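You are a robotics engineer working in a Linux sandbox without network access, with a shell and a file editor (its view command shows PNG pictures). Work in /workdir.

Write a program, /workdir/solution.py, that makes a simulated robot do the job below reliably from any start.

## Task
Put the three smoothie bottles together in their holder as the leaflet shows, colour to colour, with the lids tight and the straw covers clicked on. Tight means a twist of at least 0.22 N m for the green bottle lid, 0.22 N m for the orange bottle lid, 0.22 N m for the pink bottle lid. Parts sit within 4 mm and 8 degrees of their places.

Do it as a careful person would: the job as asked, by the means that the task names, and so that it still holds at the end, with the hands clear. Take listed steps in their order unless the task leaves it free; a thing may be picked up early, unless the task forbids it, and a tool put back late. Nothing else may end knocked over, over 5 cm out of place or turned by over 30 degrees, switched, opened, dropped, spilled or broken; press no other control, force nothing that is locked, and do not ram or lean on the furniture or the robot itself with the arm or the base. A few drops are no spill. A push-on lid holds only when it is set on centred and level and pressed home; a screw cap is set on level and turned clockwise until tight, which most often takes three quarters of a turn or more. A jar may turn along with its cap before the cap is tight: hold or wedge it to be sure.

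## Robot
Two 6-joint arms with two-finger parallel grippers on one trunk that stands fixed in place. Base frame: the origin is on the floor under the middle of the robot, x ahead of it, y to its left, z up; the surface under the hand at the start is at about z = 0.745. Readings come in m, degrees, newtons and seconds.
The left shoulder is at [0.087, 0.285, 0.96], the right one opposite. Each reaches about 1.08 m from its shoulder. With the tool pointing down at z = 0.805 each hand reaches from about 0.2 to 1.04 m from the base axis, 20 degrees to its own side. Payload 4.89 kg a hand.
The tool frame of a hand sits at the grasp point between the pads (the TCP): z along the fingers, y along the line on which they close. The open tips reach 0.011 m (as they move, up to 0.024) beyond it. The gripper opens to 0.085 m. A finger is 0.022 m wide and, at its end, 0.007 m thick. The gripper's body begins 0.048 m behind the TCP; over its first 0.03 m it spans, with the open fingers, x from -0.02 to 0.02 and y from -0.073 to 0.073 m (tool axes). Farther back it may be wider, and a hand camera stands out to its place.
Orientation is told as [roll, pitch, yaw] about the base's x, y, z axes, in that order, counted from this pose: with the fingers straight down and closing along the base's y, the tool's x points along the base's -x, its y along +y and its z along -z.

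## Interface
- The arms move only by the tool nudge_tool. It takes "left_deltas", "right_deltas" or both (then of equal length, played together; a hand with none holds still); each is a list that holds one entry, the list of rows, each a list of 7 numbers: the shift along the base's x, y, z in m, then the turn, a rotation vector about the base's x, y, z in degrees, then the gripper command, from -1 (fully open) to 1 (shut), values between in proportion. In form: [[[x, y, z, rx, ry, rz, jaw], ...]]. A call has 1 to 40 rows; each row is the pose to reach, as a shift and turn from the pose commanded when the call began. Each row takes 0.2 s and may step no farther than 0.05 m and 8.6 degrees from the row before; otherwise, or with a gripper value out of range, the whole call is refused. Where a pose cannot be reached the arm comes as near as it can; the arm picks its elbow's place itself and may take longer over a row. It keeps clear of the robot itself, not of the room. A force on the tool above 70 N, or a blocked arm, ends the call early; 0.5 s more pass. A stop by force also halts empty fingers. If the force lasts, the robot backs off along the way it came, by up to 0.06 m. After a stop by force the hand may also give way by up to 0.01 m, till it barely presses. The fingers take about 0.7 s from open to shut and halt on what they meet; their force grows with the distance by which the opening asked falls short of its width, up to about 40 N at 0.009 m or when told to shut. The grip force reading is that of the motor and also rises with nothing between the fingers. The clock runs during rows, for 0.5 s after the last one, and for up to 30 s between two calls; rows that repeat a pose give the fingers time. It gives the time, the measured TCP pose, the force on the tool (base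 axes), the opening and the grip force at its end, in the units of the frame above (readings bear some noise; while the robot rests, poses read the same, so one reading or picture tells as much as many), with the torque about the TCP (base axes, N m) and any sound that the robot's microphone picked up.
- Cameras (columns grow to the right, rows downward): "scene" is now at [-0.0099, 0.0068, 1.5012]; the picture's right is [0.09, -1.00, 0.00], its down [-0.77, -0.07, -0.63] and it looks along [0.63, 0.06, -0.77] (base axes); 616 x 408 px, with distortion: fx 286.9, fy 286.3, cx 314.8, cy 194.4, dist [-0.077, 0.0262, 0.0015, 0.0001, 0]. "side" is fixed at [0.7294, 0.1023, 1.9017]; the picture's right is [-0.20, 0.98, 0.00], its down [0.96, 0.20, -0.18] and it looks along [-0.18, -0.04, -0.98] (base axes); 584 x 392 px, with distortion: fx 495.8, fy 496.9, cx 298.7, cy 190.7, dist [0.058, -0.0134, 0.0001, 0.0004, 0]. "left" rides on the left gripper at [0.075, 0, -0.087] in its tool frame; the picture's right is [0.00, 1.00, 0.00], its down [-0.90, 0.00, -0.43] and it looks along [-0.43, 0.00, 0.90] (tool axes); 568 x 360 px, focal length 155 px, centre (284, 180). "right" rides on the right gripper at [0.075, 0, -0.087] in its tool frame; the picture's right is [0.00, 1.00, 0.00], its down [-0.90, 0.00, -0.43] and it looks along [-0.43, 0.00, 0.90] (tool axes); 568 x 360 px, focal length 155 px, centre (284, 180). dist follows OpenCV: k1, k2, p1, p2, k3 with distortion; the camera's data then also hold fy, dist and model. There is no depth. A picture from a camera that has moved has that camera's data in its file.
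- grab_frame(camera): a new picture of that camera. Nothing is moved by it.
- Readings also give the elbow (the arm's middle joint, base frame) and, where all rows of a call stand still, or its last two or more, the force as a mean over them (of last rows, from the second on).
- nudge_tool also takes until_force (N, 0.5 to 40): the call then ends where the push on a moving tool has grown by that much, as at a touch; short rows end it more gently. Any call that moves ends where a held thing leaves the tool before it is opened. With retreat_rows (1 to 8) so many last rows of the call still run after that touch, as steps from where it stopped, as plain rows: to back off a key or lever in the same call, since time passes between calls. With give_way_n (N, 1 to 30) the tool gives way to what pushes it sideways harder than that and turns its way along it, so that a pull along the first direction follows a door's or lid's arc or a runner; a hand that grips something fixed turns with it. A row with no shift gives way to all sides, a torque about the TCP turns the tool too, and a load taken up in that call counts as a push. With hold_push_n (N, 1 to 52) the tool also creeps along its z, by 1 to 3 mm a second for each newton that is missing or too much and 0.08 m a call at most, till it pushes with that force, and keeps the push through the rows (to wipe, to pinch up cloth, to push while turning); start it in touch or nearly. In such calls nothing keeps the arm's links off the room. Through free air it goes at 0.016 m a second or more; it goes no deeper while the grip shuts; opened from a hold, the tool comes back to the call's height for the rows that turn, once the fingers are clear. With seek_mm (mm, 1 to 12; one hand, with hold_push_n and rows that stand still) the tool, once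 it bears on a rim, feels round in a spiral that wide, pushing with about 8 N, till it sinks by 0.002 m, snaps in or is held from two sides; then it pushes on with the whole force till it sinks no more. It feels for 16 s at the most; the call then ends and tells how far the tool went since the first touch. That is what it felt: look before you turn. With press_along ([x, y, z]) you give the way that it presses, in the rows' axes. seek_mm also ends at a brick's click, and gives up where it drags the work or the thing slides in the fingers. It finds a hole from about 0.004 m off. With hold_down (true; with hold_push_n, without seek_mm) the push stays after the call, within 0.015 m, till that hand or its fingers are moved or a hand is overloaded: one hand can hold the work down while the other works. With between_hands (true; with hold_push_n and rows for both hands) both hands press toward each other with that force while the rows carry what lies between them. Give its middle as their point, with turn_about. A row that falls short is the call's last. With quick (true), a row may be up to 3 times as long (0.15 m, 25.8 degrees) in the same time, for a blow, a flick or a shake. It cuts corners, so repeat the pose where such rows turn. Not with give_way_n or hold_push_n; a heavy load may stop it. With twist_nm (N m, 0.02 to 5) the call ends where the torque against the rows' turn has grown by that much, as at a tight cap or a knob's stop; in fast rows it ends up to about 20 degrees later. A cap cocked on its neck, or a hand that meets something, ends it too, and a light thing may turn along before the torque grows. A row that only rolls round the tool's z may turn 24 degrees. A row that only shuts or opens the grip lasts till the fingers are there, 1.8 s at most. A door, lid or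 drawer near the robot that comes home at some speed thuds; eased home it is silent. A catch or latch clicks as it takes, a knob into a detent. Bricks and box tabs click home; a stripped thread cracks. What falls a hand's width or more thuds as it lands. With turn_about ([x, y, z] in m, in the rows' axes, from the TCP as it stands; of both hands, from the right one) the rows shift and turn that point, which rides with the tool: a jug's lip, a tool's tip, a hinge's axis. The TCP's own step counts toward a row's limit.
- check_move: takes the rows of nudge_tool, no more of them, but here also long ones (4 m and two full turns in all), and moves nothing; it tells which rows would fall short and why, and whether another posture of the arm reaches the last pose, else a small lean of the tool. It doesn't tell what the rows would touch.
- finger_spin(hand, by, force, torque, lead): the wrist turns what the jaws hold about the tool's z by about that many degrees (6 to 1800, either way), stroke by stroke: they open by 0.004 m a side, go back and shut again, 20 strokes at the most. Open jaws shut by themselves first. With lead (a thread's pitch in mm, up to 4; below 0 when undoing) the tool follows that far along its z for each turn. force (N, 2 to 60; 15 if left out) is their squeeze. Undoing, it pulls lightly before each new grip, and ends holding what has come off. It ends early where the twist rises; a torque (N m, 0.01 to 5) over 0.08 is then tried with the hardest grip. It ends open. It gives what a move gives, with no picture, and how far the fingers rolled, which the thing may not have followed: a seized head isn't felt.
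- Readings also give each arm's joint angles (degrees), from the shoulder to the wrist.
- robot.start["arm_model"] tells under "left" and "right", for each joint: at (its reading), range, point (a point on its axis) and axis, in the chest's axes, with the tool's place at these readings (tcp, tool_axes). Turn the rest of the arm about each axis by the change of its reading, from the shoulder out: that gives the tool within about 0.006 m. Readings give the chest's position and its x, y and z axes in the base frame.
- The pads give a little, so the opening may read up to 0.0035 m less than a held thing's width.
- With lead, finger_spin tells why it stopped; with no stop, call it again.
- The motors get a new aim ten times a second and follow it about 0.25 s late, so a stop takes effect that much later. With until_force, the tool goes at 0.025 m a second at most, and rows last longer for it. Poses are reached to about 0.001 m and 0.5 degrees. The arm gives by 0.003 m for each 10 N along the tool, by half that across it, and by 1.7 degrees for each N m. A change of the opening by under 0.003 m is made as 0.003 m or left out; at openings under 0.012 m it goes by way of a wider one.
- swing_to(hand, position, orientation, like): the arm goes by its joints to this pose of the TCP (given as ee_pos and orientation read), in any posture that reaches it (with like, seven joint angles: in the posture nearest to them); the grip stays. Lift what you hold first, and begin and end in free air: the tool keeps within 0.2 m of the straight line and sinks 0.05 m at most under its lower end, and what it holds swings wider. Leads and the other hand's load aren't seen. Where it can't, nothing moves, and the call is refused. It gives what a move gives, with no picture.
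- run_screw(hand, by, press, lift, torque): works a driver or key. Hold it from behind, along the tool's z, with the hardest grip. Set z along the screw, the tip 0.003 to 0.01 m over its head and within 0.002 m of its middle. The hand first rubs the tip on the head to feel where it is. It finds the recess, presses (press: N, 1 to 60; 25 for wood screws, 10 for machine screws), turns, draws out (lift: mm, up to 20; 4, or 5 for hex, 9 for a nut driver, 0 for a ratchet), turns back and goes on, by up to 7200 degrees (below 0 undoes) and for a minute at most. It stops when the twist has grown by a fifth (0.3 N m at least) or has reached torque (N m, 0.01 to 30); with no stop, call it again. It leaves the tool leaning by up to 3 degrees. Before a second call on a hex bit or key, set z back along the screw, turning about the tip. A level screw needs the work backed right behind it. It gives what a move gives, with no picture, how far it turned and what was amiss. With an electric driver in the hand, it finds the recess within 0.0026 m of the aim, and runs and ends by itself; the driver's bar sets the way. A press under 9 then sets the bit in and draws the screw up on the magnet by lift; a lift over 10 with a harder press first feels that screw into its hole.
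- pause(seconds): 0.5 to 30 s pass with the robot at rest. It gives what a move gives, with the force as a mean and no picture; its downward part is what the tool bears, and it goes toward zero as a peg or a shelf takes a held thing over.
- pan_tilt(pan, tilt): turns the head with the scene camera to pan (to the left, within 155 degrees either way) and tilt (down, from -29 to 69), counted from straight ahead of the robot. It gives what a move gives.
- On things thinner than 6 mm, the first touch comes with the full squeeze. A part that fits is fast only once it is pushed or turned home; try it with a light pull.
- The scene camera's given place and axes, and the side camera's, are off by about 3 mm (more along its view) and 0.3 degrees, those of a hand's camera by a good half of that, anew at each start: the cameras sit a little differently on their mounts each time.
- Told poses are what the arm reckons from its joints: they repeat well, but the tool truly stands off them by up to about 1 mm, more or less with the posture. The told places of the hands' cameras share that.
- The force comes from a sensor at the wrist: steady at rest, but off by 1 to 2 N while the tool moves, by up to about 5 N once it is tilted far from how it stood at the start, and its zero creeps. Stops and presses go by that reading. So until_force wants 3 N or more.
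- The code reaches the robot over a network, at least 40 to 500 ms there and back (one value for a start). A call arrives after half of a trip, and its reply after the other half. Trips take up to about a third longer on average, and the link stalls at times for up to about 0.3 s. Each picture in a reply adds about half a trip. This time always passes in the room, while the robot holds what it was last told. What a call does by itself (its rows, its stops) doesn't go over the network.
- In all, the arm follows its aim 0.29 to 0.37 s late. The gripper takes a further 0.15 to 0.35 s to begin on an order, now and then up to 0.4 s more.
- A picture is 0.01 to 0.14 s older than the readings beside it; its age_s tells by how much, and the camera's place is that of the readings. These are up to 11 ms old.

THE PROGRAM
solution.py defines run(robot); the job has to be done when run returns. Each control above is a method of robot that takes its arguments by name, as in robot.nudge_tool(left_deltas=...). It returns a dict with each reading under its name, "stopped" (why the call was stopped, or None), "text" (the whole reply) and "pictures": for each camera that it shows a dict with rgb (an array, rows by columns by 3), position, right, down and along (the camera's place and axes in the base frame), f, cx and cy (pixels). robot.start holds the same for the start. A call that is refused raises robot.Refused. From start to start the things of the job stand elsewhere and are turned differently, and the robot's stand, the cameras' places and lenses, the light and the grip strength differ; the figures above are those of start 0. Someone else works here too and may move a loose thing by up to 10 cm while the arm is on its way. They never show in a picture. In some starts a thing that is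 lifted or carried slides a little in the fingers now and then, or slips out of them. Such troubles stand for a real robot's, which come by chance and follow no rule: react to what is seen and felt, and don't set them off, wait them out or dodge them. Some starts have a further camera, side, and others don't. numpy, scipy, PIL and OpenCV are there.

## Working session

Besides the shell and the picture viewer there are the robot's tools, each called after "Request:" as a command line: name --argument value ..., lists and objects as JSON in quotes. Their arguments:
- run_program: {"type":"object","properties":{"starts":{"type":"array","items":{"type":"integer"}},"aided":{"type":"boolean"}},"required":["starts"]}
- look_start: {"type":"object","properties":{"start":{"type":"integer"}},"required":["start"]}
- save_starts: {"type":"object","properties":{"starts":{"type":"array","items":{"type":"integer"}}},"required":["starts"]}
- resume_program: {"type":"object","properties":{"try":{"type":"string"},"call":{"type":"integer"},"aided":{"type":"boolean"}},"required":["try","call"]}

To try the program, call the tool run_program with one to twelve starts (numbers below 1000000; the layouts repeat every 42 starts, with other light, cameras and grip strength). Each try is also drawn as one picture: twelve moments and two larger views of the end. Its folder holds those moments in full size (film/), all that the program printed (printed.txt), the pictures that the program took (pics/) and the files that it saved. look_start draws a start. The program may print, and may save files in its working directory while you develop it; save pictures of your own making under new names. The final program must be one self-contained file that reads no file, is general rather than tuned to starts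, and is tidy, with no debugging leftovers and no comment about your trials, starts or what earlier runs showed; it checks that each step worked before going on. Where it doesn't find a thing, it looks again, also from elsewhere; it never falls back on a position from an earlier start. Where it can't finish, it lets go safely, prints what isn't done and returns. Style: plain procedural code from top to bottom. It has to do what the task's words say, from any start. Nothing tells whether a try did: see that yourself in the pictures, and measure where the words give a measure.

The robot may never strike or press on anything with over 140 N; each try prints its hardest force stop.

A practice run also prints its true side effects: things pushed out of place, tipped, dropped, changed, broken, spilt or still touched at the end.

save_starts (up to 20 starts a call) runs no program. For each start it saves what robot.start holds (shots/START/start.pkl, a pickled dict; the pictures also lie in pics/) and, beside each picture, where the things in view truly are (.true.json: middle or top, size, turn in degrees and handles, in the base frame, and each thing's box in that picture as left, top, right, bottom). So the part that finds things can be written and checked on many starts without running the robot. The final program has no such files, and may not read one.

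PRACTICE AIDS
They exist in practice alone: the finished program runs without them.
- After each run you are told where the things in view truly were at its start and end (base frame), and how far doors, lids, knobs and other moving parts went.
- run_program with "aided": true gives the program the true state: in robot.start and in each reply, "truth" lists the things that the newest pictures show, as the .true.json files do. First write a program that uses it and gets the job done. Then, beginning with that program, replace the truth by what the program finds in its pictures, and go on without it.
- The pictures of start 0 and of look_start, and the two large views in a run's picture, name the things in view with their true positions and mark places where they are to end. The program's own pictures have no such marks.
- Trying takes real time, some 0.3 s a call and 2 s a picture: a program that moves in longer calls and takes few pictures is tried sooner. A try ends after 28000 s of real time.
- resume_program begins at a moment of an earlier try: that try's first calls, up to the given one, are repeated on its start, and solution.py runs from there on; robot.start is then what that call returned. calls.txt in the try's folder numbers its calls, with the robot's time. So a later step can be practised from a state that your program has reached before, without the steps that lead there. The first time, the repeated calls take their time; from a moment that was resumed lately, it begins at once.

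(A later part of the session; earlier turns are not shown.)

```bash
cd /workdir && cat src/b_arm.py
```

```text
# ---------------------------------------------------------------- the arms and the room round them

def tip_reach(opening):
    """How far the finger tips stand beyond the TCP."""
    return np.sqrt(0.057 ** 2 - (opening / 2 - 0.004) ** 2) - 0.033


def block(xs, ys, zs, radius):
    return np.array([(x, y, z, radius) for x in xs for y in ys for z in zs])


def chain(a, b, count, radius):
    """Spheres from a to b; both may hold many points."""
    s = np.linspace(0, 1, count)[:, None]
    middles = np.asarray(a)[..., None, :] * (1 - s) + np.asarray(b)[..., None, :] * s
    return np.concatenate([middles, np.full(middles.shape[:-1] + (1,), radius)], -1)


def hand_spheres(opening):
    """The gripper with its camera as spheres (x, y, z, radius) in the tool frame."""
    h, tip = opening / 2, tip_reach(opening)
    finger = [block((-0.011, 0, 0.011), (h, h + 0.007), (tip, tip - 0.007), 0),
              block((-0.011, 0, 0.011), (h, h + 0.012), tip - np.array([0.015, 0.025, 0.036]), 0)]
    for x in (-0.006, 0.006):
        finger.append(chain((x, h + 0.018, tip - 0.050), (x, 0.056, tip - 0.100), 5, 0.013))
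        finger.append(chain((x, h + 0.011, tip - 0.050), (x, 0.020, -0.085), 4, 0.011))
    finger = np.concatenate(finger)
    return np.concatenate([
        finger, finger * (1, -1, 1, 1),
        block((-0.010, 0.010), (-0.014, 0, 0.014), (-0.059,), 0.011),
        chain((0, 0, -0.105), (0, 0, -0.205), 6, 0.040),
        block((0.055, 0.070, 0.084), (-0.012, 0.012), (-0.087, -0.108), 0.015),
        block((-0.043,), (-0.012, 0.012), (-0.085, -0.100, -0.116), 0.015)])


def wrist_axes(hand, p, z):
    """The wrist's middle, the arm's forward and sideways directions, and the wrist link's."""
    wrist = p - TOOL_LENGTH * z
    d = wrist - PIVOT[hand]
    span = np.maximum(np.hypot(d[..., 0], d[..., 1]), WRIST_OFFSET)
    a = np.arctan2(d[..., 1], d[..., 0]) + SIDE[hand] * np.arcsin(WRIST_OFFSET / span)
    ahead = np.stack([np.cos(a), np.sin(a), 0 * a], -1)
    across = np.cross(UP, ahead)
    return wrist, ahead, across, unit(np.cross(z, across))


def wrist_roll(hand, p, R):
    """The last joint's angle, counted clockwise as seen from behind the tool."""
    link = wrist_axes(hand, p, R[..., 2])[3]
    return np.degrees(np.arctan2((link * R[..., 1]).sum(-1), -(link * R[..., 0]).sum(-1)))


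def rolled_frame(hand, p, z, roll):
    """The tool's axes for a given direction of the fingers and angle of the last joint."""
    link = wrist_axes(hand, p, z)[3]
    a = np.radians(roll)[..., None]
    x = -(link * np.cos(a) + np.cross(z, link) * np.sin(a))
    return np.stack([x, np.cross(z, x), z], -1)


def arm_spheres(hand, p, R):
    """For each tool pose: wrist and forearm as spheres, the rest of the arm, and whether it gets there easily."""
    wrist, ahead, across, link = wrist_axes(hand, p, R[..., 2])
    knuckle = wrist - WRIST_LINK * link
    d = knuckle - PIVOT[hand]
    out, rise = (d * ahead).sum(-1), d[..., 2]
    cosine = (out ** 2 + rise ** 2 - UPPER_ARM ** 2 - FOREARM ** 2) / (2 * UPPER_ARM * FOREARM)
    bend = np.arccos(np.clip(cosine, -1, 1))
    lean = np.arctan2(out, rise) - np.arctan2(FOREARM * np.sin(bend), UPPER_ARM + FOREARM * np.cos(bend))
    elbow = PIVOT[hand] + UPPER_ARM * (np.sin(lean)[..., None] * ahead + np.cos(lean)[..., None] * UP)
    pivot, outward = PIVOT[hand] + 0 * elbow, SIDE[hand] * across
    flex = np.degrees(lean + bend + np.arctan2(link[..., 2], (link * ahead).sum(-1)))
    easy = ((bend > np.radians(20)) & (bend < np.radians(157)) & (flex > -20) & (flex < 250)
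            & (out > 0.07) & (np.abs((R[..., 2] * across).sum(-1)) < 0.9)
            & (np.abs(wrist_roll(hand, p, R)) < 171))
    lower = [chain(wrist, wrist - 0.02 * R[..., 2], 2, 0.055),
             chain(wrist, knuckle - 0.02 * link, 4, 0.055),
             chain(knuckle, knuckle + 0.147 * outward, 4, 0.055),
             chain(knuckle + 0.127 * outward, elbow, 7, 0.058)]
    upper = [chain(pivot - 0.16 * UP, pivot + 0.02 * UP, 5, 0.065),
             chain(pivot, pivot - 0.16 * outward, 4, 0.062),
             chain(pivot - 0.138 * outward, elbow - 0.138 * outward, 11, 0.058)]
    return np.concatenate(lower, -2), np.concatenate(upper, -2), easy


def sphere_gap(a, b):
    between = np.linalg.norm(a[..., None, :3] - b[..., None, :, :3], axis=-1)
    return (between - a[..., None, 3] - b[..., None, :, 3]).min()


def robot_gap(hand, gripper, lower, upper):
    """How much farther than it has to a moving arm stays from its own shoulder and from the other arm."""
    other = other_hand(hand)
    q, Q = state.aim[other]
    idle = np.concatenate([*arm_spheres(other, q, Q)[:2], chain(q, q - 0.2 * Q[:, 2], 4, 0.1)])
    gap = 0.05
    for spheres, others in ((gripper, upper), (np.concatenate([gripper, lower], 1), idle)):
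        if sphere_gap(spheres[:, ::8], others) < 0.25:
            gap = min(gap, sphere_gap(spheres, others) - state.caution)
    return gap


def clearance(hand, path, opening, load=None, skip=()):
    """The least gap between the room and the arm with its load, along a path of tool poses."""
    p, R = path
    lower, upper, easy = arm_spheres(hand, p, R)
    if not easy.all():
        return -1.0
    own = hand_spheres(opening)
    if load is not None:
        points = surface_points(load) @ load.R.T + load.p
        own = np.concatenate([own, np.column_stack([points, np.zeros(len(points))])])
    placed = np.dstack([own[:, :3] @ R.swapaxes(1, 2) + p[:, None], np.tile(own[:, 3], (len(p), 1))])
    spheres = np.concatenate([placed, lower], 1).reshape(-1, 4)
    middles, radii = spheres[:, :3], spheres[:, 3]
    gap = min(0.05, (middles[:, 2] - radii).min() - TABLE_Z)
    for t in state.things:
        if gap < -0.002:
            return gap
        if any(t is other for other in skip):
            continue
        extent = np.abs(t.R) @ (np.abs(t.boxes[:, :3]) + t.boxes[:, 3:6]).max(0) + gap
        near = middles[:, 2] - radii < t.p[2] + extent[2]
        for axis in (0, 1):
            near &= np.abs(middles[:, axis] - t.p[axis]) - radii < extent[axis]
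        if near.any():
            gap = min(gap, (distance_to(t, middles[near]) - radii[near]).min())
    return min(gap, robot_gap(hand, placed[:, own[:, 3] > 0.012], lower, upper))


def single(p, R):
    return p[None], R[None]


def stretch(hand, start, end, step=0.04):
    """Tool poses along a straight line, in steps that one row may take; the start is left out."""
    (p0, R0), (p1, R1) = start, end
    roll0, roll1 = wrist_roll(hand, p0, R0), wrist_roll(hand, p1, R1)
    count = max(1, int(np.ceil(np.linalg.norm(p1 - p0) / step)))
    while True:
        s = np.linspace(0, 1, count + 1)[:, None]
        p = p0 + s * (p1 - p0)
        R = rolled_frame(hand, p, unit(R0[:, 2] + s * (R1[:, 2] - R0[:, 2])), roll0 + s[:, 0] * (roll1 - roll0))
        widest = np.linalg.norm(turn_vector(R[1:] @ R[:-1].swapaxes(1, 2)), axis=1).max()
        if widest <= 8.0 or count > 200:
            return p[1:], R[1:]
        count = max(count + 1, int(count * widest / 8.0))


def through(hand, poses, step=0.04):
    """The path through several poses, dwelling on each so that no corner is cut."""
    ps, Rs = [], []
    for start, end in zip(poses, poses[1:]):
        if np.linalg.norm(end[0] - start[0]) > 1e-6 or not np.allclose(end[1], start[1]):
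            p, R = stretch(hand, start, end, step)
            ps += [p, p[-1:]]
            Rs += [R, R[-1:]]
    return (np.concatenate(ps), np.concatenate(Rs)) if ps else single(*poses[-1])


def route(hand, start, end, opening, load=None, skip=()):
    """Poses that lead from start to end clear of everything: straight, or else up and over."""
    ends = [clearance(hand, single(*pose), opening, load, skip) for pose in (start, end)]
    if ends[1] < 0:
        return None

    def clear(a, b, wanted):
        return clearance(hand, stretch(hand, a, b, 0.015), opening, load, skip) >= wanted

    ample = 0.018 if load is None else 0.04 if load.kind == "bottle" else 0.028
    if np.linalg.norm(end[0] - start[0]) < 0.25 and clear(start, end, 0.018):
        return [start, end]
    middle = np.array([0.45, (start[0][1] + end[0][1]) / 2, 0])
    inward = unit((PIVOT[hand] - start[0]) * (1, 1, 0))
    for wanted, way_up, detour in product((ample, 0.65 * ample), (UP, UP + 0.7 * inward), (False, True)):
        for z in np.arange(min(start[0][2], end[0][2]), 1.19, 0.025):
            above = [(p + max(z - p[2], 0) * way, R) for (p, R), way in ((start, way_up), (end, UP))]
            if detour:
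                roll = (wrist_roll(hand, *start) + wrist_roll(hand, *end)) / 2
                above.insert(1, (at_height(middle, z), rolled_frame(hand, middle, -UP, roll)))
            if (all(clear(a, b, wanted) for a, b in zip(above, above[1:]))
                    and (ends[0] < 0 or clear(start, above[0], min(ends[0], 0.006) - 0.003))
                    and clear(above[-1], end, min(ends[1], 0.006) - 0.003)):
                return [start, *above, end]
    return None


# ---------------------------------------------------------------- moving

def other_hand(hand):
    return HANDS[1 - HANDS.index(hand)]


def reading(hand, name):
    return state.reply[f"{hand}_{name}"]


def tool_pose(hand):
    R = Rotation.from_euler("xyz", reading(hand, "orientation"), degrees=True).as_matrix()
    return np.array(reading(hand, "ee_pos")), R @ TOOL_DOWN


def send(hand, rows, **options):
    """One call of nudge_tool; rows hold the shift and the turn. Tells whether it was stopped."""
    jaw = float(np.clip(1 - 2 * state.jaw[hand] / FULL_OPEN, -1, 1))
    rows = [[*map(float, row), jaw] for row in rows]
    try:
        state.reply = state.robot.nudge_tool(**{f"{hand}_deltas": [rows]}, **options)
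    except state.robot.Refused as refusal:
        raise Setback(f"a move was refused: {refusal}")
    state.clicked |= any(line.startswith("heard") and ("snap" in line or "click" in line)
                         for line in state.reply["text"].splitlines())
    return bool(state.reply["stopped"])


def back_out(hand, p, R):
    """If the arm would not take one of these poses, go some way back from there and be more careful."""
    short = re.search(r"out of reach.*?row (\d+)", state.reply["text"])
    if short:
        q, Q = tool_pose(hand)
        send(hand, np.column_stack([p - q, turn_vector(R @ Q.T)])[:int(short[1])][::-1][:8])
        state.caution = min(state.caution + 0.01, 0.05)
    state.aim[hand] = tool_pose(hand)


def follow(hand, path, **options):
    """Run along a path of tool poses. Tells whether the arm was stopped on the way."""
    p, R = path
    while len(p):
        p0, R0 = state.aim[hand]
        turns = turn_vector(R @ R0.T)
        steps = np.linalg.norm(np.diff(turns, axis=0), axis=1)
        count = min(40, 1 + int(np.argmax(np.append(steps > 8.5, True))))
        stopped = send(hand, np.column_stack([p - p0, turns])[:count], **options)
        q, Q = tool_pose(hand)
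        miss, twist = q - p[count - 1], turn_vector(Q @ R[count - 1].T)
        if stopped:
            state.aim[hand] = q, Q
            return True
        if np.linalg.norm(miss) > 0.004 or np.linalg.norm(twist) > 3:
            back_out(hand, np.concatenate([[p0], p]), np.concatenate([[R0], R]))
            raise Setback(f"the {hand} arm fell short of a pose")
        state.aim[hand] = p[count - 1] + 0.3 * miss, turn(twist, 0.3) @ R[count - 1]
        p, R = p[count:], R[count:]
    return False


def go_straight(hand, p, R=None, step=0.04, **options):
    end = p, state.aim[hand][1] if R is None else R
    return follow(hand, through(hand, [state.aim[hand], end], step), **options)


def way_to(hand, p, R):
    load = state.load[hand]
    return route(hand, state.aim[hand], (p, R), load.width if load else state.jaw[hand], load)


def travel(hand, p, R):
    """Go to a pose through free air, with whatever the hand holds."""
    poses = way_to(hand, p, R)
    if poses is None:
        raise Setback(f"the {hand} arm has no free way")
    if follow(hand, through(hand, poses)):
        state.lost = True
        raise Setback(f"the {hand} arm was stopped on its way")


def rise(hand, height, way=UP):
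    """Go straight up. This also takes out any strain that a touch has left in the arm."""
    steps = np.linspace(0, height, int(height / 0.04) + 2)[1:]
    stopped = send(hand, [(*(step * way), 0, 0, 0) for step in (*steps, height)])
    state.aim[hand] = tool_pose(hand)
    if stopped:
        raise Setback(f"the {hand} hand was stopped while it rose")


def set_jaws(hand, opening):
    state.jaw[hand] = opening
    send(hand, [np.zeros(6)])


def park(hand):
    """Take an arm out of the other's way."""
    spot = np.array([0.42, SIDE[hand] * 0.52, 1.10])
    if np.linalg.norm(state.aim[hand][0] - spot) > 0.02:
        roll = np.clip(wrist_roll(hand, *state.aim[hand]), -90, 90)
        travel(hand, spot, rolled_frame(hand, spot, -UP, roll))


def wake(robot):
    state.robot, state.reply = robot, robot.start
    state.aim = {hand: tool_pose(hand) for hand in HANDS}
    state.jaw = {hand: FULL_OPEN for hand in HANDS}
    state.load = {hand: None for hand in HANDS}
    state.camera_shift = {hand: np.zeros(3) for hand in HANDS}
    state.table = (0.4, -0.6), (0.9, 0.6)
    state.wood = {hand: np.array([0.35, 0.45]) for hand in HANDS}
    state.things, state.doubted, state.searches, state.strictness = [], [], 0, 1.0
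    state.lost = state.clicked = False
    state.caution = 0.025
```

```bash
cd /workdir && cat src/c_sight.py
```

```text
# ---------------------------------------------------------------- seeing

SHADES = ("green", "orange", "pink", "pale", "blue", "steel", "streak", "dark", "light")
STANCES = {"bottle": (0, 90), "strainer": (0, 79, 180), "lid": (0, 90, 145, 180), "cover": (0, 90, 180)}
MARK = {"bottle": 0.011, "strainer": 0.004, "lid": -0.005, "straw": 0.0, "cover": 0.0}  # middle of the coloured part
COMPASS = np.array([level(a)[:2] for a in np.arange(16) * 22.5 + 5], np.float32)


def ring(half, z, corner=None, x=0, y=0):
    points = cross_section(half, half if corner is None else corner, 20) + (x, y)
    return np.column_stack([points, np.full(20, z)])


def corners(xs, ys, zs):
    return np.array([(x, y, z) for x in xs for y in ys for z in zs], float)


def outlines_of(kind, colour):
    """What a thing looks like: convex shapes (mm), each with its shade, weight and the way it faces.

    For the holder, colour tells instead which face shows at each of its pockets.
    """
    flat = np.zeros(3)
    if kind == "bottle":
        band = corners((26.5,), (-25, 25), (-6, 28))
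        return [*[(band @ turn(UP, a).T, colour, 1, level(a)) for a in (0, 90, 180, 270)],
                (np.vstack([ring(27, -61, 8), ring(27, 32, 8)]), "pale", 0.7, flat),
                (np.vstack([ring(22, 44), ring(21, 62)]), "pale", 0.7, flat),
                (ring(18, 62), "dark", 0.7, UP)]
    if kind == "strainer":
        flange, basket = np.vstack([ring(21.2, 7), ring(21.2, 15)]), np.vstack([ring(17, -15), ring(17, 7)])
        return [(flange, "pale", 0.7, flat), (flange, "light", 0.5, flat), (basket, "pale", 0.5, flat),
                (basket, "light", 0.3, flat), (ring(14.2, 15), "dark", 1.5, UP), (ring(5.3, -15), "dark", 1.5, -UP)]
    if kind == "lid":
        return [(np.vstack([ring(26, -18), ring(26, 6.5)]), colour, 1, flat),
                (np.vstack([ring(9, 6.5), ring(9, 18)]), colour, 0.3, flat),
                (ring(5.5, 18), "dark", 2, UP), (ring(22, -18), "dark", 0.5, -UP)]
    if kind == "cover":
        return [(np.vstack([ring(13.5, -22), ring(13.5, 17), ring(9, 22)]), colour, 1, flat),
                (ring(12, -22), "dark", 1, -UP)]
    if kind == "straw":
        return [(np.vstack([ring(4, -84), ring(4, 84)]), "dark", 1, flat), (ring(3.5, 84), "dark", 3, UP)]
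    if kind == "fallen straw":
        return [(np.vstack([ring(4, z), ring(4, z + 42)]), "steel", 1, flat) for z in (-84, -42, 0, 42)]
    if kind == "stand":
        straw = outlines_of("straw", None)
        return [(points + 1000 * place, *rest) for place in STRAW_PLACES for points, *rest in straw]
    if kind == "straw end":
        return [(np.vstack([ring(4, -10), ring(4, 12)]), "dark", 1, flat), (ring(3.5, 12), "dark", 3, UP)]
    if kind == "neck":
        return [(ring(22.4, 0), "light", 1, UP), (ring(17.7, 0), "dark", 1, UP)]
    if kind == "flange":
        return [(ring(21.4, 0), "light", 1, UP), (ring(14.2, 0), "dark", 1, UP)]
    if kind == "pocket":
        return [(corners((-28.3, 28.3), (-28.3, 28.3), (0,)), "dark", 0.6, UP)]
    if kind == "holder":
        shapes = [(corners((-38.5, 38.5), (-124, 124), (-25, 25)), "blue", 0.3, flat)]
        for (name, place), face in zip(POCKETS.items(), colour):
            shapes.append((corners((-38, -29.5), (-24.5, 24.5), (25,)) + 1000 * place, name, 1, UP))
            middle = 1000 * at_height(place, SEAT[face] - SEAT["holder"])
            shapes += [(points + middle, *rest) for points, *rest in outlines_of(face, name)]
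        return shapes
    return [(np.vstack([corners((-96,), (-210, 210), (-132,)), corners((0,), (-210, 210), (132,))]), "pale", 1, flat)]


@lru_cache(maxsize=None)
def looks(kind, colour):
    """The outlines of a thing as arrays."""
    points, shades, weights, facings = zip(*outlines_of(kind, colour))
    count = max(20, *map(len, points))
    return Record(points=np.array([np.resize(p, (count, 3)) / 1000 for p in points], np.float32),
                  layers=np.array([SHADES.index(shade) for shade in shades]),
                  weights=np.array(weights), facings=np.array(facings))


def project(view, points):
    local = (points - view.p) @ view.R
    return view.centre + view.f * local[..., :2] / np.maximum(local[..., 2:], 0.01)


def sample(view, layer, pixels):
    """The shades at these pixels; not a number where nothing can be seen."""
    rows, columns = view.size
    x = np.clip(pixels[..., 0], 0, columns - 1).astype(np.float32)
    y = (np.clip(pixels[..., 1], 0, rows - 1) + layer * rows).astype(np.float32)
    flat = x.shape[0], -1
    return cv2.remap(view.shades, x.reshape(flat), y.reshape(flat), cv2.INTER_LINEAR).reshape(x.shape)


def covered(view, shapes):
    """The pixels that convex shapes cover, each given by its corners."""
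    mask = np.zeros(view.size, np.uint8)
    for shape in shapes:
        points = chain(shape[:, None], shape[None], 9, 0)[..., :3].reshape(-1, 3)
        points = points[(points - view.p) @ view.R[:, 2] > 0.01]
        if len(points):
            cv2.fillConvexPoly(mask, cv2.convexHull(np.round(project(view, points)).astype(np.int32)), 1)
    return mask > 0


def finger_mask(view, opening):
    """Where the gripper hides the room."""
    h, tip = opening / 2, tip_reach(opening)
    pad = corners((-0.012, 0.012), (h - 0.001, h + 0.009), (tip + 0.001, tip - 0.04))
    links = np.vstack([corners((-0.012, 0.016), (h + 0.002, h + 0.022), (tip - 0.042,)),
                       corners((0.018,), (0.008, 0.066), (-0.075, -0.10))])
    palm = corners((-0.004, 0.012), (0, 0.03), (-0.048, -0.10))
    return covered(view, [view.tool[0] + (shape * (1, side, 1)) @ view.tool[1].T
                          for shape in (pad, links, palm) for side in (-1, 1)])


def silhouette(view, t):
    return covered(view, looks(t.kind, t.colour).points @ t.R.T + t.p)


def blanked(view, things, above=0.0):
    """The view without these things, or without as much of them as lies above a height."""
    boxes = [corners(*(box[:3] + np.outer((-1, 1), box[3:6])).T) @ t.R.T + t.p for t in things for box in t.boxes]
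    hidden = covered(view, [np.maximum(box, (-np.inf, -np.inf, above)) for box in boxes if box[:, 2].max() > above])
    return Record(**{**vars(view), "shades": np.where(np.tile(hidden, (len(SHADES), 1)), np.nan, view.shades)})


def on_table(*but):
    return [t for t in state.things if t.kind not in ("robot", "wall", "board", *but)]


def fallen_straw(t):
    return t.kind == "straw" and tilt(t) > 35


def unhidden(t, views):
    """The views with those things blanked out that hide a part, or whose edges could pass for a straw."""
    points = surface_points(t)[::3] @ t.R.T + t.p
    things = on_table("stand") if t.kind == "straw" and not fallen_straw(t) else on_table()
    others = [other for other in things if other is not t and distance_to(other, t.p) > 0.005]
    for view in views:
        rays = chain(points, view.p, 40, 0)[:, 2:, :3]
        hiding = [other for other in others if distance_to(other, rays).min() < -0.002]
        yield blanked(view, others if t.kind == "straw" else hiding)


def wood_tint(view, tint, hidden):
    """The tint that bare wood would have at each pixel."""
    rows, columns = np.indices(view.size)
    rays = np.dstack([columns - view.centre[0], rows - view.centre[1], np.full(view.size, view.f)]) @ view.R.T
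    spots = view.p[:2] + rays[..., :2] * (view.p[2] - TABLE_Z) / np.maximum(-rays[..., 2:], 1e-3)
    table = ((spots > state.table[0]) & (spots < state.table[1])).all(-1) & ~hidden
    for t in state.things:
        if t.kind == "leaflet":
            table &= ~silhouette(view, t)
    warmth = tint.sum(-1)
    wood = table & (np.abs(tint[..., 0] - tint[..., 1] + 0.07) < 0.25)
    if wood.sum() > 4000:
        state.wood[view.hand] = np.median(tint[wood & (warmth > np.percentile(warmth[wood], 80) - 0.3)], axis=0)
    usual = state.wood[view.hand]
    wood &= np.abs(warmth - usual.sum()) < 0.3
    sums = cv2.blur(cv2.blur(np.dstack([tint * wood[..., None], wood]).astype(np.float32), (61, 61)), (41, 41))
    return (sums[..., :2] + 0.03 * usual) / (sums[..., 2:] + 0.03)


def ridges(layer):
    """How far thin lines stand out from what is round them."""
    return cv2.morphologyEx(layer, cv2.MORPH_TOPHAT, cv2.getStructuringElement(cv2.MORPH_ELLIPSE, (13, 13)))


def make_view(hand, picture, tool, opening):
    """A picture as layers that tell how much each pixel is of each shade, judged against the wood."""
    view = Record(hand=hand, tool=tool, p=picture["position"] + tool[1] @ state.camera_shift[hand],
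                  R=np.column_stack([picture["right"], picture["down"], picture["along"]]), f=picture["f"],
                  centre=np.array([picture["cx"], picture["cy"]]) - 0.5, size=picture["rgb"].shape[:2])
    hidden = finger_mask(view, opening)
    hidden[[0, -1]] = hidden[:, [0, -1]] = True
    rgb = cv2.GaussianBlur(picture["rgb"].astype(np.float32), (0, 0), 0.6)
    tint = -np.diff(np.log(rgb + 8), axis=-1)
    u, v = np.moveaxis(tint - wood_tint(view, tint, hidden | (rgb[..., 0] < 60)), -1, 0)
    glare = 0.15 * np.clip((rgb[..., 0] - 200) / 55, 0, 1)
    plain = np.clip((0.55 - np.abs(u - v)) / 0.25, 0, 1)
    lit = np.clip((rgb.max(-1) - 25) / 30, 0, 1)
    light = np.log(rgb.mean(-1) + 8) / 0.6
    layers = [(v - u - 0.25) / 0.55 * np.clip(-u / 0.25, 0, 1),
              (u + v + glare - 0.13) / 0.3 * np.clip((u + glare + 0.05) / 0.15, 0, 1) * np.clip(v / 0.1 + 1, 0, 1),
              (u - v - 0.2) / 0.45 * np.clip(u / 0.15 + 1, 0, 1),
              (-u - v - 0.07) / 0.35 * plain * lit,
              (-u - v - 0.2) / 0.6 * plain,
              ridges(-tint.sum(-1)) / 0.4,
              ridges(-light) / 0.7]
    layers = np.array([*np.clip(layers, 0, 1), -light, light], np.float32)
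    layers[:, hidden] = np.nan
    view.shades = layers.reshape(-1, view.size[1])
    return view


def match(t, p, R, views, reach):
    """For each of many poses of a thing, how long its outlines show in the views, and how long they are."""
    model = looks("fallen straw" if fallen_straw(t) else t.kind, t.colour)
    points = (model.points.reshape(-1, 3) @ R.swapaxes(1, 2) + p[:, None]).reshape(len(p), *model.points.shape)
    facings = model.facings @ R.swapaxes(1, 2)
    along = np.array([1 / 6, 1 / 2, 5 / 6], np.float32)[:, None]
    depth = np.array([0.6, 1.0, 1.4], np.float32)[:, None]
    shown = length = np.zeros(len(p))
    for view in views:
        pixels = project(view, points).astype(np.float32)
        hull = np.take_along_axis(pixels, (COMPASS @ pixels.swapaxes(2, 3)).argmax(-1)[..., None], 2)
        sides = np.roll(hull, -1, 2) - hull
        lengths = np.hypot(sides[..., 0], sides[..., 1])
        out = max(1.2, reach * view.f / np.linalg.norm(t.p - view.p)) * sides[..., ::-1] * (1, -1)
        out = (out / (lengths[..., None] + 1e-6))[..., None, :] * depth
        on_edge = hull[..., None, :] + sides[..., None, :] * along
        layers = model.layers[:, None, None]
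        step = np.clip(sample(view, layers, on_edge - out) - sample(view, layers, on_edge + out), -1, 1)
        toward = (facings * unit(view.p - points[:, :, :20].mean(2))).sum(-1)
        weights = model.weights * np.where(model.facings.any(1), np.clip(toward / 0.25, 0, 1), 1)
        weights = (weights[..., None] * lengths)[..., None] / 3
        shown = shown + np.nansum(step * weights, axis=(1, 2, 3))
        length = length + (np.isfinite(step) * weights).sum((1, 2, 3))
    return shown, length


def refine(t, views, shift, swing, rounds=12, axes=np.eye(3)):
    """Fit the pose of a thing to the views by a narrowing random search.

    shift and swing give the first spread along and about the three axes.
    """
    random = np.random.default_rng(0)
    p, R = t.p, t.R
    for scale in np.geomspace(1, 0.0005 / np.max(shift), rounds):
        steps = random.normal(size=(2, 32, 3)) * scale
        steps = np.concatenate([steps, -steps], 1)
        shifts, turns = (steps[0] * shift) @ axes.T, (steps[1] * swing) @ axes.T
        turned = Rotation.from_rotvec(turns, degrees=True).as_matrix() @ R
        shown, length = match(t, p + shifts, turned, views, scale * np.max(shift))
        best = np.argsort(0.15 * length - shown)[:8]
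        p, R = p + shifts[best].mean(0), turn(turns[best].mean(0), 1) @ R
    return judged(moved(t, p, R), views)


def judged(t, views):
    """The thing with its merit, for comparing fits to the same views, and the share of it that shows."""
    shown, length = match(t, *single(t.p, t.R), views, 0.002)
    t.merit, t.share = shown[0] - 0.15 * length[0], shown[0] / max(length[0], 30)
    return t


def floor_z(points):
    """The height of the table or the board under these points."""
    on_board = distance_to(state.board, points * (1, 1, 0) + (0, 0, state.board.p[2])) < 0
    return np.where(on_board, TABLE_Z + 0.012, TABLE_Z)


def rested(t):
    """The thing, lowered or raised till it rests on the table or the board."""
    points = surface_points(t) @ t.R.T + t.p
    return moved(t, t.p + UP * (floor_z(points) - points[:, 2]).max(), t.R)


def find_near(kind, colour, spot, views, spread, guesses=()):
    """The best fit of a part near a spot, in any of the ways that it may stand or lie, or as guessed."""
    fits = [refine(t, views, 0.003, 5, 7) for t in guesses]
    for lean in STANCES[kind]:
        t = thing(kind, spot, turn((0, 1, 0), lean), colour)
        R = Rotation.from_rotvec(np.outer(np.linspace(0, 360, 160), UP), degrees=True).as_matrix() @ t.R
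        p = rested(t).p + (RANDOM.normal(size=(160, 3)) * spread - R[:, :, 2] * MARK[kind]) * (1, 1, 0)
        shown, length = match(t, p, R, views, 0.008)
        for i in np.argsort(0.15 * length - shown)[:2]:
            fits.append(refine(moved(t, p[i], R[i]), views, (0.006, 0.006, 0.003), (0, 0, 12), 7))
    fits.sort(key=lambda t: -t.merit)
    best = fits[0]
    flipped = moved(best, best.p + 2 * MARK[kind] * best.R[:, 2], best.R * (1, -1, -1))
    return max((refine(t, views, 0.003, 7) for t in (*fits[:3], flipped)), key=lambda t: t.merit)


def find_straw_near(t, views):
    """The best fit of a straw. Where it ends is less sure than its line, but it can't reach into the table."""
    def worth(fit):
        return fit.merit - 10000 * max(rested(fit).p[2] - fit.p[2] - 0.004, 0)

    for shift, swing in ((0.003, 2), (0.002, 1)):
        slid = [judged(moved(t, t.p + along * t.R[:, 2], t.R), views) for along in np.arange(-0.08, 0.08, 0.004)]
        t = refine(max(slid, key=worth), views, shift, (swing, swing, 0), axes=t.R)
    return t


def find_flat(t, views, spread, swing, reach):
    """The best fit of a large thing that stands level, somewhere round its given pose."""
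    p = t.p + RANDOM.uniform(-1, 1, (2000, 3)) * spread
    R = Rotation.from_rotvec(np.outer(RANDOM.uniform(-swing, swing, 2000), UP), degrees=True).as_matrix() @ t.R
    shown, length = match(t, p, R, views, reach)
    fits = [refine(moved(t, p[i], R[i]), views, (0.7 * reach, 0.7 * reach, 0), (0, 0, 4))
            for i in np.argsort(0.15 * length - shown)[:6]]
    return max(fits, key=lambda fit: fit.merit)


def find_holder_near(guess, views, spread, swing):
    """The best fit of the holder. A fit that is off by one pocket is nearly as good, so these are compared."""
    fit = find_flat(guess, views, (spread, spread, 0), swing, 0.02)
    shifted = (moved(fit, fit.p + fit.R @ place, fit.R) for place in POCKETS.values())
    return max((refine(t, views, (0.004, 0.004, 0), (0, 0, 2)) for t in shifted), key=lambda t: t.merit)


def votes_for(shade, views, heights, reach):
    """A grid of points round the holder at these heights, and how well the views agree on a shade at each."""
    low, high = np.clip([state.holder.p[:2] - reach, state.holder.p[:2] + reach], *state.table)
    zs, xs, ys = np.meshgrid(heights, *map(np.arange, low, high, (0.004, 0.004)), indexing="ij")
    points = np.stack([xs, ys, zs], -1)
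    things = on_table("stand") if shade == "streak" else on_table()
    votes = []
    for z, plane in zip(heights, points):
        clear = (blanked(view, things, 0 if shade in ("steel", "streak") else z) for view in views)
        seen = np.array([sample(view, SHADES.index(shade), project(view, plane)) for view in clear])
        votes.append(np.nansum(seen, 0) / np.maximum(np.isfinite(seen).sum(0), 2))
    return points, np.array(votes) ** 2


def likely_spots(shade, views, heights, count, reach=1):
    """The places where most views agree on a patch of a shade."""
    points, votes = votes_for(shade, views, TABLE_Z + np.array(heights), reach)
    votes = ndimage.gaussian_filter(votes, (0.5, 3, 3)) - ndimage.gaussian_filter(votes, (0.5, 11, 11))
    peaks = (votes == ndimage.maximum_filter(votes, (5, 11, 11))) & (votes > 0.02)
    return points[peaks][np.argsort(-votes[peaks])[:count]]


def best_views(point, views, count):
    """The nearest views that show a point."""
    showing = [view for view in views if np.isfinite(sample(view, 0, project(view, point[None, None]))).all()]
    return sorted(showing, key=lambda view: np.linalg.norm(view.p - point))[:count]


def candidates(kind, colour, views):
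    """Fits of a part wherever the views hint at it on the table."""
    spots = [*likely_spots(colour or "pale", views, [0.022], 4 if colour else 10)]
    if kind == "bottle":
        spots += [*likely_spots(colour, views, [0.08], 3)]
    for spot in spots:
        near = [*unhidden(rested(thing(kind, spot)), best_views(spot, views, 5))]
        if len(near) >= 2:
            yield find_near(kind, colour, spot, near, 0.008)


def perched_candidates(kind, colour, views):
    """Fits of a part in any pose, wherever the views hint at it on or against the other things."""
    for spot in likely_spots(colour or "pale", views, np.arange(0.025, 0.21, 0.01), 8, 0.3):
        t = thing(kind, spot, colour=colour)
        near = [*unhidden(t, best_views(spot, views, 5))]
        if len(near) >= 2:
            R = Rotation.from_quat(RANDOM.normal(size=(1000, 4))).as_matrix()
            p = spot + RANDOM.normal(size=(1000, 3)) * 0.007 - R[:, :, 2] * MARK[kind]
            shown, length = match(t, p, R, near, 0.008)
            fits = [refine(moved(t, p[i], R[i]), near, 0.006, 15) for i in np.argsort(0.15 * length - shown)[:5]]
            yield max(fits, key=lambda fit: fit.merit)


def likely_lines(shade, views, reach, leans):
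    """Straws along the lines on which most views agree on a shade, leaning within these limits."""
    points, votes = votes_for(shade, views, TABLE_Z + np.arange(0.004, 0.22, 0.004), reach)
    cells = np.column_stack(np.unravel_index(np.argsort(-votes, axis=None)[:1500], votes.shape))
    for _ in range(4):
        middles = RANDOM.choice(cells, 20000)
        ways = unit(RANDOM.choice(cells, 20000) - middles + RANDOM.normal(size=middles.shape))
        ways *= np.copysign(1, ways[:, :1])
        lean = np.degrees(np.arccos(ways[:, 0]))
        lines = middles[:, None] + ways[:, None] * np.arange(-20, 21, 2)[:, None]
        sums = ndimage.map_coordinates(np.pad(votes, 1), lines.T + 1, order=1).sum(0)
        best = np.argmax(sums * (lean >= leans[0]) * (lean <= leans[1]))
        near = np.linalg.norm(cells[:, None] - lines[best], axis=-1).min(1) < 5
        cells = cells[~near] if (~near).sum() > 10 else cells
        axis = ways[best, [1, 2, 0]]
        yield thing("straw", points[tuple(middles[best])], frame(axis, level(heading(axis) + 90)))


def straw_candidates(views):
    """Fits of a straw in the holes of the stand, and wherever the views hint at one that lies or leans."""
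    for place in STRAW_PLACES:
        t = thing("straw", state.stand.p + state.stand.R @ place)
        yield refine(t, best_views(t.p, views, 4), (0.002, 0.002, 0), 0)
    for t in (*likely_lines("steel", views, 0.45, (35, 90)), *likely_lines("streak", views, 0.25, (0, 35))):
        yield find_straw_near(t, [*unhidden(t, best_views(t.p, views, 6))])
```

```bash
cd /workdir && cat sv.py build.py t39.py t44.py src/dev_release.py src/dev_log.py; diff -r src src_022 | head -120
```

```text
# offline access to the solution's functions
import os; os.environ['OMP_NUM_THREADS']='1'; os.environ['OPENBLAS_NUM_THREADS']='1'
from ds import *
import time
for n in ('a_head','b_arm','c_sight'): exec(compile(open(f'/workdir/src/{n}.py').read(),n,'exec'))
cv2.setNumThreads(1)
def fresh(T=None):
    state.camera_shift={h:np.zeros(3) for h in HANDS}; state.table=(.4,-.6),(.9,.6); state.looks={}; state.wood={h:np.array([.35,.45]) for h in HANDS}; state.things=[]
    if T:
        H=np.mean([t['centre'] for t in T if 'steel' in t['name']],0)-[.145,0,0]; state.table=(H[0]-.15,H[1]-.8),(H[0]+.55,H[1]+.8); state.board=thing('board',at_height(H,.751)+[.045,0,0]); state.things=[thing('leaflet',t['centre'],turn(UP,t['yaw']+90)) for t in T if 'leaflet' in t['name']]; return at_height(H,.782)
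def mv(l):
    v=make_view(l['hand'],l['cam'],l['pose'],l['opening']); v.rgb=l['cam']['rgb']; return v
def kind_of(n): return 'cover' if 'cover' in n else 'lid' if 'lid' in n else 'bottle' if 'smoothie' in n else 'strainer' if 'insert' in n else 'straw' if 'steel' in n else None
def draw(v,things,im=None,s=1):
    im=cv2.resize(v.rgb[:,:,::-1],None,fx=s,fy=s,interpolation=cv2.INTER_CUBIC) if im is None else im
    for t in things:
        m=looks(t.kind,t.colour)
        for pts,f in zip(m.points,m.facings):
            P=pts@t.R.T+t.p
            if f.any() and (t.R@f)@(v.p-P.mean(0))<0: continue
            q=((project(v,P)+.5)*s-.5)*16
            cv2.polylines(im,[cv2.convexHull(q.astype(np.int32))],True,(255,255,0),1,cv2.LINE_AA,4)
    return im
def crop(v,things,p,r=.05,size=200):
    c=project(v,p); k=size/(2*r*v.f/np.linalg.norm(p-v.p)); im=draw(v,things,s=k)
    return cv2.getRectSubPix(im,(size,size),tuple(map(float,(c+.5)*k)))
def run_views(d):
    L,things=pickle.load(open(f'/workdir/runs/{d}/views.pkl','rb'))
    fresh(); 
    for t in things:
        if t.kind=='board': state.board=t; state.table=t.p[:2]+(-.215,-.78),t.p[:2]+(.455,.78)
        if t.kind=='leaflet': state.leaflet=t; state.things=[t]
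        if t.kind=='holder': state.holder=t
    return L,things
def rv(l):
    l['cam']['rgb']=cv2.imdecode(l['png'],1); state.camera_shift[l['hand']]=l['shift']; return mv(l)
import sys,re
# usage: build.py [dev files] -> solution.py ; without dev_log the note() lines are left out
names=['a_head','b_arm','c_sight','d_look','e_work']+[n for n in sys.argv[1:] if n.startswith('dev')]
text='\n\n\n'.join(open(f'src/{n}.py').read().strip('\n') for n in names)+'\n'
if 'dev_log' not in names:
    text=re.sub(r'^ *note\(.*\n','',text,flags=re.M)
open('solution.py','w').write(text)
compile(text,'solution.py','exec')
# offline planner test on all layouts, random headings: t6.py seed starts...
import os; os.environ['OMP_NUM_THREADS']='1'; os.environ['OPENBLAS_NUM_THREADS']='1'
import sys,time,collections; from tab import truth
for n in ('a_head','b_arm','c_sight','d_look','e_work'): exec(compile(open(f'/workdir/src/{n}.py').read(),n,'exec'))
def note(*a):
    if a[0] in('SETBACK','hemmed in'): out.append(' '.join(map(str,a[:-2] if a[0]=='SETBACK' else a)))
def kind_of(n): return 'cover' if 'cover' in n else 'lid' if 'lid' in n else 'bottle' if 'smoothie' in n else 'strainer' if 'insert' in n else 'straw' if 'steel' in n else None
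def follow(hand,path,**k): state.aim[hand]=path[0][-1],path[1][-1]; return False
def tool_pose(hand): return state.aim[hand]
def take_view(hand): return 1
def rise(hand,h,w=UP): state.aim[hand]=state.aim[hand][0]+h*w,state.aim[hand][1]
def set_jaws(hand,o): state.jaw[hand]=o
def reading(hand,n): return state.load[hand].width if state.load[hand] else 0
def study(hand,t): return bool(views_round(hand,t))
def take(hand,t,g):
    roomy=clearance(hand,stretch(hand,(g.hover+.1*UP,g.R),(g.hover,g.R),.01),FULL_OPEN)>.008 and way_to(hand,g.hover,g.R)
    state.jaw[hand]=FULL_OPEN if roomy else g.opening; travel(hand,g.hover,g.R); forget(t); state.load[hand]=g.load; state.jaw[hand]=0; state.aim[hand]=g.p+lift_for(t)*UP,g.R; state.taken_from=g.p,g.R; out.append('%d/%.0f'%(angle_between(g.load.R[:,2],-UP),free_fall(g.load)*1000)) if t.kind=='straw' and tilt(t)>8 else 0
def set_down(hand,p,R):
    travel(hand,p+.025*UP,R); state.aim[hand]=p,R; w=state.load[hand].width; t=let_go(hand); b=believed(t); t.p,t.R=b.p,b.R; steps[t.uid]+='S' if tilt(t)<8 else 'R' if w==WIDTH[t.kind] or w==.034 else 'E'
def aim(hand,colour):
    l=state.load[hand]; R=seat_turn(hand,l,colour); pt=at_height(seated(l.kind,colour).p,TABLE_Z+ENTRY[l.kind]); travel(hand,*overhead_pose(hand,pt,frame(-UP,R@l.R[1]))); return pt,R
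def lower_in(hand,pt,R):
    l=state.load[hand]; travel(hand,*holding_pose(l,pt+(HEIGHT[l.kind]/2+.034)*UP,R)); state.aim[hand]=holding_pose(l,at_height(pt,TABLE_Z+SEAT[l.kind]+free_fall(l)),R)
def finish(hand,colour,m,turned=0): t=let_go(hand); mark_fitted(t,colour); steps[t.uid]+='F'
def search_again(*a): raise Setback('search')

rng=np.random.default_rng(int(sys.argv[1])); mode=sys.argv[3]; ok=0; N=int(sys.argv[2])
for n in range(N):
    T=truth(rng.integers(42)); H=at_height(np.mean([t['centre'] for t in T if 'steel' in t['name']],0)-[.145,0,0],0)
    state.aim={h:(np.array([.42,SIDE[h]*.52,1.1]),TOOL_DOWN) for h in HANDS}; state.load={h:None for h in HANDS}; state.jaw={h:FULL_OPEN for h in HANDS}
    state.holder=thing('holder',H+[0,0,.782]); state.board=thing('board',H+[.045,0,.751]); state.lost=False; state.caution=.025; state.strictness=1; state.reply={'stopped':None,'t':0}
    state.stand=thing('stand',H+[.145,0,.7795]); k=rng.integers(3); colour=COLOURS[k]
    state.things=[thing("robot",(0,0,0)),state.holder,state.board,state.stand,thing("wall", H+(0,-0.88, 1)),thing("wall", H+(0.70,0,1), turn(UP, 90)),thing('leaflet',H+[.35,0,.8775])]
    for kind in KINDS[:4]:
        for c in COLOURS[:k if kind=='straw' else 3]:
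            t=seated(kind,c); t.home=c; state.things.append(t)
    for pl in STRAW_PLACES[k+1:]:
        t=thing('straw',state.stand.p+pl); t.home='x'; state.things.append(t)
    while True:
        if mode=='far': o=rested(thing(rng.choice(['cover','lid','strainer']),H+(rng.uniform(.25,.6),rng.uniform(-.7,.7),0),turn(UP,rng.uniform(0,360))@turn((0,1,0),90),colour))
        else: o=rested(thing('straw',H+(rng.uniform(-.15,.25),rng.uniform(-.25,.25),0),turn(UP,rng.uniform(0,360))@turn((0,1,0),90 if mode=='flat' else rng.uniform(10,80))))
        if mode=='gap': o=rested(thing('straw',H+(rng.uniform(.04,.125),rng.uniform(-.15,.15),0),turn(UP,rng.uniform(0,360))@turn((0,1,0),90)))
        P=surface_points(o)@o.R.T+o.p; pen=min(distance_to(b,P).min() for b in state.things if b is not state.board)
        if pen>-.001 and (mode!='lean' or pen<.002) and P[:,0].min()>H[0]-.16: break
    o.uid='x'; state.things.append(o); out=[]; steps=collections.defaultdict(str); t0=time.time()
    info=[]
    if 0:
      for h in HANDS:
        G=sorted(with_room(h,o,straw_grasps(o)),key=lambda g:-g.worth)
        info.append((len(G),''.join('r' if not route(h,state.aim[h],(g.hover,g.R),g.opening) else 's' if seat_turn(h,g.load,colour) is None else '+' for g in G[:14])))
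    for i in range(4):
        r=attempt(next_step,[t for t in state.things if getattr(t,'uid',0)][0],colour)
        if not r or 'F' in steps['x']: break
    ok+=r
    if not r or len(steps['x'])>1: print(steps['x'],r,H[:2].round(2),o.kind,(o.p-H).round(3),round(tilt(o)),round(heading(o.R[:,2])),colour,out,'%.0fs'%(time.time()-t0),flush=True)
print(ok,N)
# why no room: t44.py run call
import os; os.environ['OMP_NUM_THREADS']='1'
import sys,pickle,collections
for n in ('a_head','b_arm','c_sight','d_look','e_work'): exec(compile(open(f'/workdir/src/{n}.py').read(),n,'exec'))
for a in sys.argv[1:]:
    d,call=a.split(':'); SS=pickle.load(open(f'runs/{d}/states.pkl','rb')); vars(state).update(pickle.loads(SS[min(c for c in SS if c>=int(call))]))
    t=[t for t in loose('straw') if tilt(t)>30][0]; print(a,(t.p-state.holder.p).round(3),round(heading(t.R[:,2])),[(o.kind,(o.p-state.holder.p).round(2)[:2].tolist()) for o in loose()])
    for h in HANDS:
        state.aim={k:(np.array([.42,SIDE[k]*.52,1.1]),TOOL_DOWN) for k in HANDS}
        G=list(straw_grasps(t)); R=sorted(with_room(h,t,G),key=lambda g:-g.worth)
        best=sorted(G,key=lambda g:-clearance(h,single(g.p,g.R),.008,skip=[t]))[:3]
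        print(' ',h,len(G),len(R),''.join('r' if not route(h,state.aim[h],(g.hover,g.R),g.opening) else 's' if seat_turn(h,g.load,'pink') is None else '+' for g in R[:10]),[(round(1000*clearance(h,single(g.p,g.R),.008,skip=[t]),1),round(angle_between(g.R[:,2],-UP)),round(1000*clearance(h,stretch(h,(g.p+.07*way_out(g.R),g.R),(g.p,g.R),.01),.016,skip=[t]),1)) for g in best])
_follow=follow; _R=Record(rng=None,count={})
import sys as _sys
def follow(hand,path,**k):
    load=state.load[hand]
    if _R.rng is None: _R.rng=np.random.default_rng(int(abs(state.robot.start['left_ee_pos'][1])*1e5)+SEED)
    if load and _sys._getframe(1).f_code.co_name=='travel' and _R.count.get(load.kind,0)<LIMIT[load.kind] and _R.rng.random()<CHANCE[load.kind]:
        _R.count[load.kind]=_R.count.get(load.kind,0)+1
        n=_R.rng.integers(1,len(path[0])+1) if _R.rng.random()<.6 else len(path[0])
        if _follow(hand,(path[0][:n],path[1][:n])): return True
        note('RELEASE',load.kind,held_thing(hand).p.round(3),round(tilt(held_thing(hand))))
        set_jaws(hand,load.width+.012); set_jaws(hand,0)
        return True
    return _follow(hand,path,**k)
SEED=1
LIMIT=dict(bottle=1,strainer=1,lid=1,straw=1,cover=1)
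CHANCE=dict(bottle=.1,strainer=.25,lid=.3,straw=.25,cover=.2)
import pickle, time, traceback
_LOG=[]; _out=[]; _calls=[0]
def note(*a):
    _out.append('%4d %6.1f '%(_calls[0],state.reply['t'])+' '.join(map(str,a)))
class _Robot:
    def __init__(s,r): s.r=r; s.start=r.start; s.Refused=r.Refused
    def __getattr__(s,n):
        def call(**k):
            _calls[0]+=1
            r=getattr(s.r,n)(**k)
            extra=[l for l in r['text'].split('\n') if not l.startswith(('left_','right_','t:','chest','head','left joints','right joints')) and 'changed by as much' not in l] if n!='grab_frame' else []
            if extra: note('  text',extra)
            if n=='grab_frame':
                h=k['camera']; c=r['pictures'][h]
                if h in HANDS: _LOG.append(dict(call=_calls[0],tag=[f.name for f in traceback.extract_stack()[-6:-1]],hand=h,pose=tool_pose(h),opening=reading(h,'opening'),truth=r.get('truth'),load=state.load[h],shift=state.camera_shift[h].copy(),cam={k:v for k,v in c.items() if k!='rgb'},png=cv2.imencode('.png',c['rgb'])[1]))
            return r
        return call
_STATES={}; _attempt=attempt
def attempt(step,*a):
    _STATES[_calls[0]]=pickle.dumps({k:v for k,v in vars(state).items() if k not in('robot','reply')})
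    note('>',step.__name__,*[x for x in a if isinstance(x,str)])
    return _attempt(step,*a)
_run=run
def run(robot):
    try: _run(_Robot(robot))
    except Exception: _out.append(traceback.format_exc())
    finally:
        open('log.txt','w').write('\n'.join(_out)+'\n')
        pickle.dump((_LOG,state.things),open('views.pkl','wb'))
        pickle.dump(_STATES,open('states.pkl','wb'))
        print('fitted',sum(bool(t.home) for t in state.things),'setbacks',sum('SETBACK' in l for l in _out),'CRASH' if 'Traceback' in _out[-1] else '','cpu %d'%time.process_time())
diff -r src/c_sight.py src_022/c_sight.py
44c44
<         return [(np.vstack([ring(4, z), ring(4, z + 42)]), "steel", 1, flat) for z in (-84, -42, 0, 42)]
---
>         return [(np.vstack([ring(4, -84), ring(4, 84)]), "steel", 1, flat)]
diff -r src/dev_release.py src_022/dev_release.py
8c8
<         n=_R.rng.integers(1,len(path[0])+1) if _R.rng.random()<.6 else len(path[0])
---
>         n=_R.rng.integers(1,len(path[0])+1)
14,16c14,16
< SEED=1
< LIMIT=dict(bottle=1,strainer=1,lid=1,straw=1,cover=1)
< CHANCE=dict(bottle=.1,strainer=.25,lid=.3,straw=.25,cover=.2)
---
> SEED=0
> LIMIT=dict(bottle=1,strainer=1,lid=1,straw=2,cover=2)
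> CHANCE=dict(bottle=.2,strainer=.25,lid=.25,straw=.4,cover=.25)
diff -r src/e_work.py src_022/e_work.py
56,63c56,59
<     """Grasps of a straw toward either end, with a corner of the pads just beyond its axis.
< 
<     One that leans may be taken from any side. One that lies may be taken askew, as the fingers will turn it.
<     """
<     turns = [(0, a / 2) if abs(t.R[2, 2]) < 0.1 else (a, 0) for a in (0, 30, -30, 60, -60)]
<     for end, along, pitch, (swing, skew), side in product((1, -1), places, pitches, turns, (1, -1)):
<         R = turn(UP, skew) @ (t.R * (1, end, end))
<         axis, point = R[:, 2], t.p + end * along * t.R[:, 2]
---
>     """Grasps of a straw that lies or leans, toward either end, with a corner of the pads just beyond its axis."""
>     for end, along, pitch, swing, side in product((1, -1), places, pitches, (0, 30, -30, 60, -60), (1, -1)):
>         turned = moved(t, t.p, t.R * (1, end, end))
>         axis = turned.R[:, 2]
69,71c65,66
<             grasp = grasp_at(moved(t, point - along * axis, R), point, beyond, z, side * y, WIDTH["straw"])
<             grasp.deeper = 0.006 if pitch else 0
<             grasp.worth = 1e-4 * (min(pitch, 50) - abs(skew)) - 0.1 * abs(along - 0.045) - 0.002 * (along > 0.06)
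---
>             grasp = grasp_at(turned, t.p + along * axis, beyond, z, side * y, WIDTH["straw"])
>             grasp.deeper, grasp.worth = 0.006 if pitch else 0, 1e-4 * min(pitch, 50) - 0.1 * abs(along - 0.045)
351,352c346
<         t.put_off += 1
<         if t.put_off > 1:
---
>         if reading(hand, "opening") < 0.003:
357c351
<     offset = R.T @ (grasp.p + grasp.R @ grasp.load.p - p)
---
>     offset = R.T @ (t.p - p)
433c427
< SLACK = {"bottle": 0.012, "strainer": 0.009, "lid": 0.011, "straw": 0.025, "cover": 0.008}
---
> SLACK = {"bottle": 0.012, "strainer": 0.009, "lid": 0.011, "straw": 0.012, "cover": 0.008}
482,483c476
<     margin = 0.025 if load.kind == "straw" else 0.006
<     start = at_height(middle, TABLE_Z + ENTRY[load.kind] + margin)
---
>     start = at_height(middle, TABLE_Z + ENTRY[load.kind] + 0.006)
493c486
<         feel_down(hand, depth + 0.004, ((0, margin + 0.005), (depth - SLACK[load.kind], 1)))
---
>         feel_down(hand, depth + 0.004, ((0, 0.011), (depth - SLACK[load.kind], 1)))
```

```bash
cd /workdir && (timeout 500 python t39.py 1 24 gap > v/o1.txt 2>&1 &) ; timeout 250 python t44.py 023_start118:535 023_start115:603 023_start115:700 023_start114:660; timeout 280 python t39.py 2 16 lean; cat v/o1.txt
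```

```text
023_start118:535 [ 0.093 -0.012 -0.021] -103 [('cover', [-0.01, -0.32]), ('cover', [0.15, -0.2]), ('cover', [0.07, 0.02]), ('straw', [0.09, -0.01])]
  left 240 3 +++ [(np.float64(3.0), 45, np.float64(3.1)), (np.float64(3.0), 30, np.float64(3.1)), (np.float64(3.0), 30, np.float64(3.1))]
  right 240 4 ++++ [(np.float64(3.0), 45, np.float64(3.1)), (np.float64(3.0), 30, np.float64(3.1)), (np.float64(3.0), 30, np.float64(3.1))]
023_start115:603 [ 0.086 -0.006 -0.021] -110 [('straw', [0.15, -0.05]), ('cover', [0.05, -0.38]), ('cover', [0.23, -0.27]), ('cover', [0.11, -0.01]), ('straw', [0.09, -0.01])]
  left 240 0  [(np.float64(-2.3), 45, np.float64(-6.2)), (np.float64(-2.3), 45, np.float64(-6.2)), (np.float64(-2.4), 60, np.float64(-6.0))]
  right 240 0  [(np.float64(-1.1), 45, np.float64(-2.1)), (np.float64(-1.1), 45, np.float64(-2.1)), (np.float64(-2.1), 60, np.float64(-3.1))]
023_start115:700 [ 0.083 -0.015 -0.021] 69 [('cover', [0.05, -0.38]), ('cover', [0.23, -0.27]), ('cover', [0.11, 0.0]), ('straw', [0.08, -0.01])]
  left 240 0  [(np.float64(-3.3), 45, np.float64(-4.4)), (np.float64(-3.3), 45, np.float64(-4.4)), (np.float64(-4.0), 30, np.float64(-7.2))]
  right 240 0  [(np.float64(-2.9), 30, np.float64(-4.9)), (np.float64(-2.9), 30, np.float64(-4.9)), (np.float64(-3.3), 45, np.float64(-4.4))]
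023_start114:660 [ 0.063 -0.031 -0.021] 95 [('cover', [-0.03, -0.41]), ('cover', [0.12, -0.22]), ('cover', [0.13, -0.11]), ('straw', [0.06, -0.03])]
  left 240 4 ++++ [(np.float64(3.0), 45, np.float64(2.1)), (np.float64(3.0), 30, np.float64(3.1)), (np.float64(3.0), 30, np.float64(3.1))]
  right 240 5 +++++ [(np.float64(3.0), 45, np.float64(2.1)), (np.float64(3.0), 45, np.float64(3.1)), (np.float64(3.0), 30, np.float64(3.1))]
16 16
RF True [0.41 0.07] straw [ 0.09  -0.13   0.761] 90 19 orange ['90/84', '59/28'] 1s
RF True [0.46 0.07] straw [ 0.123 -0.091  0.761] 90 172 green ['90/75', '60/36'] 1s
```

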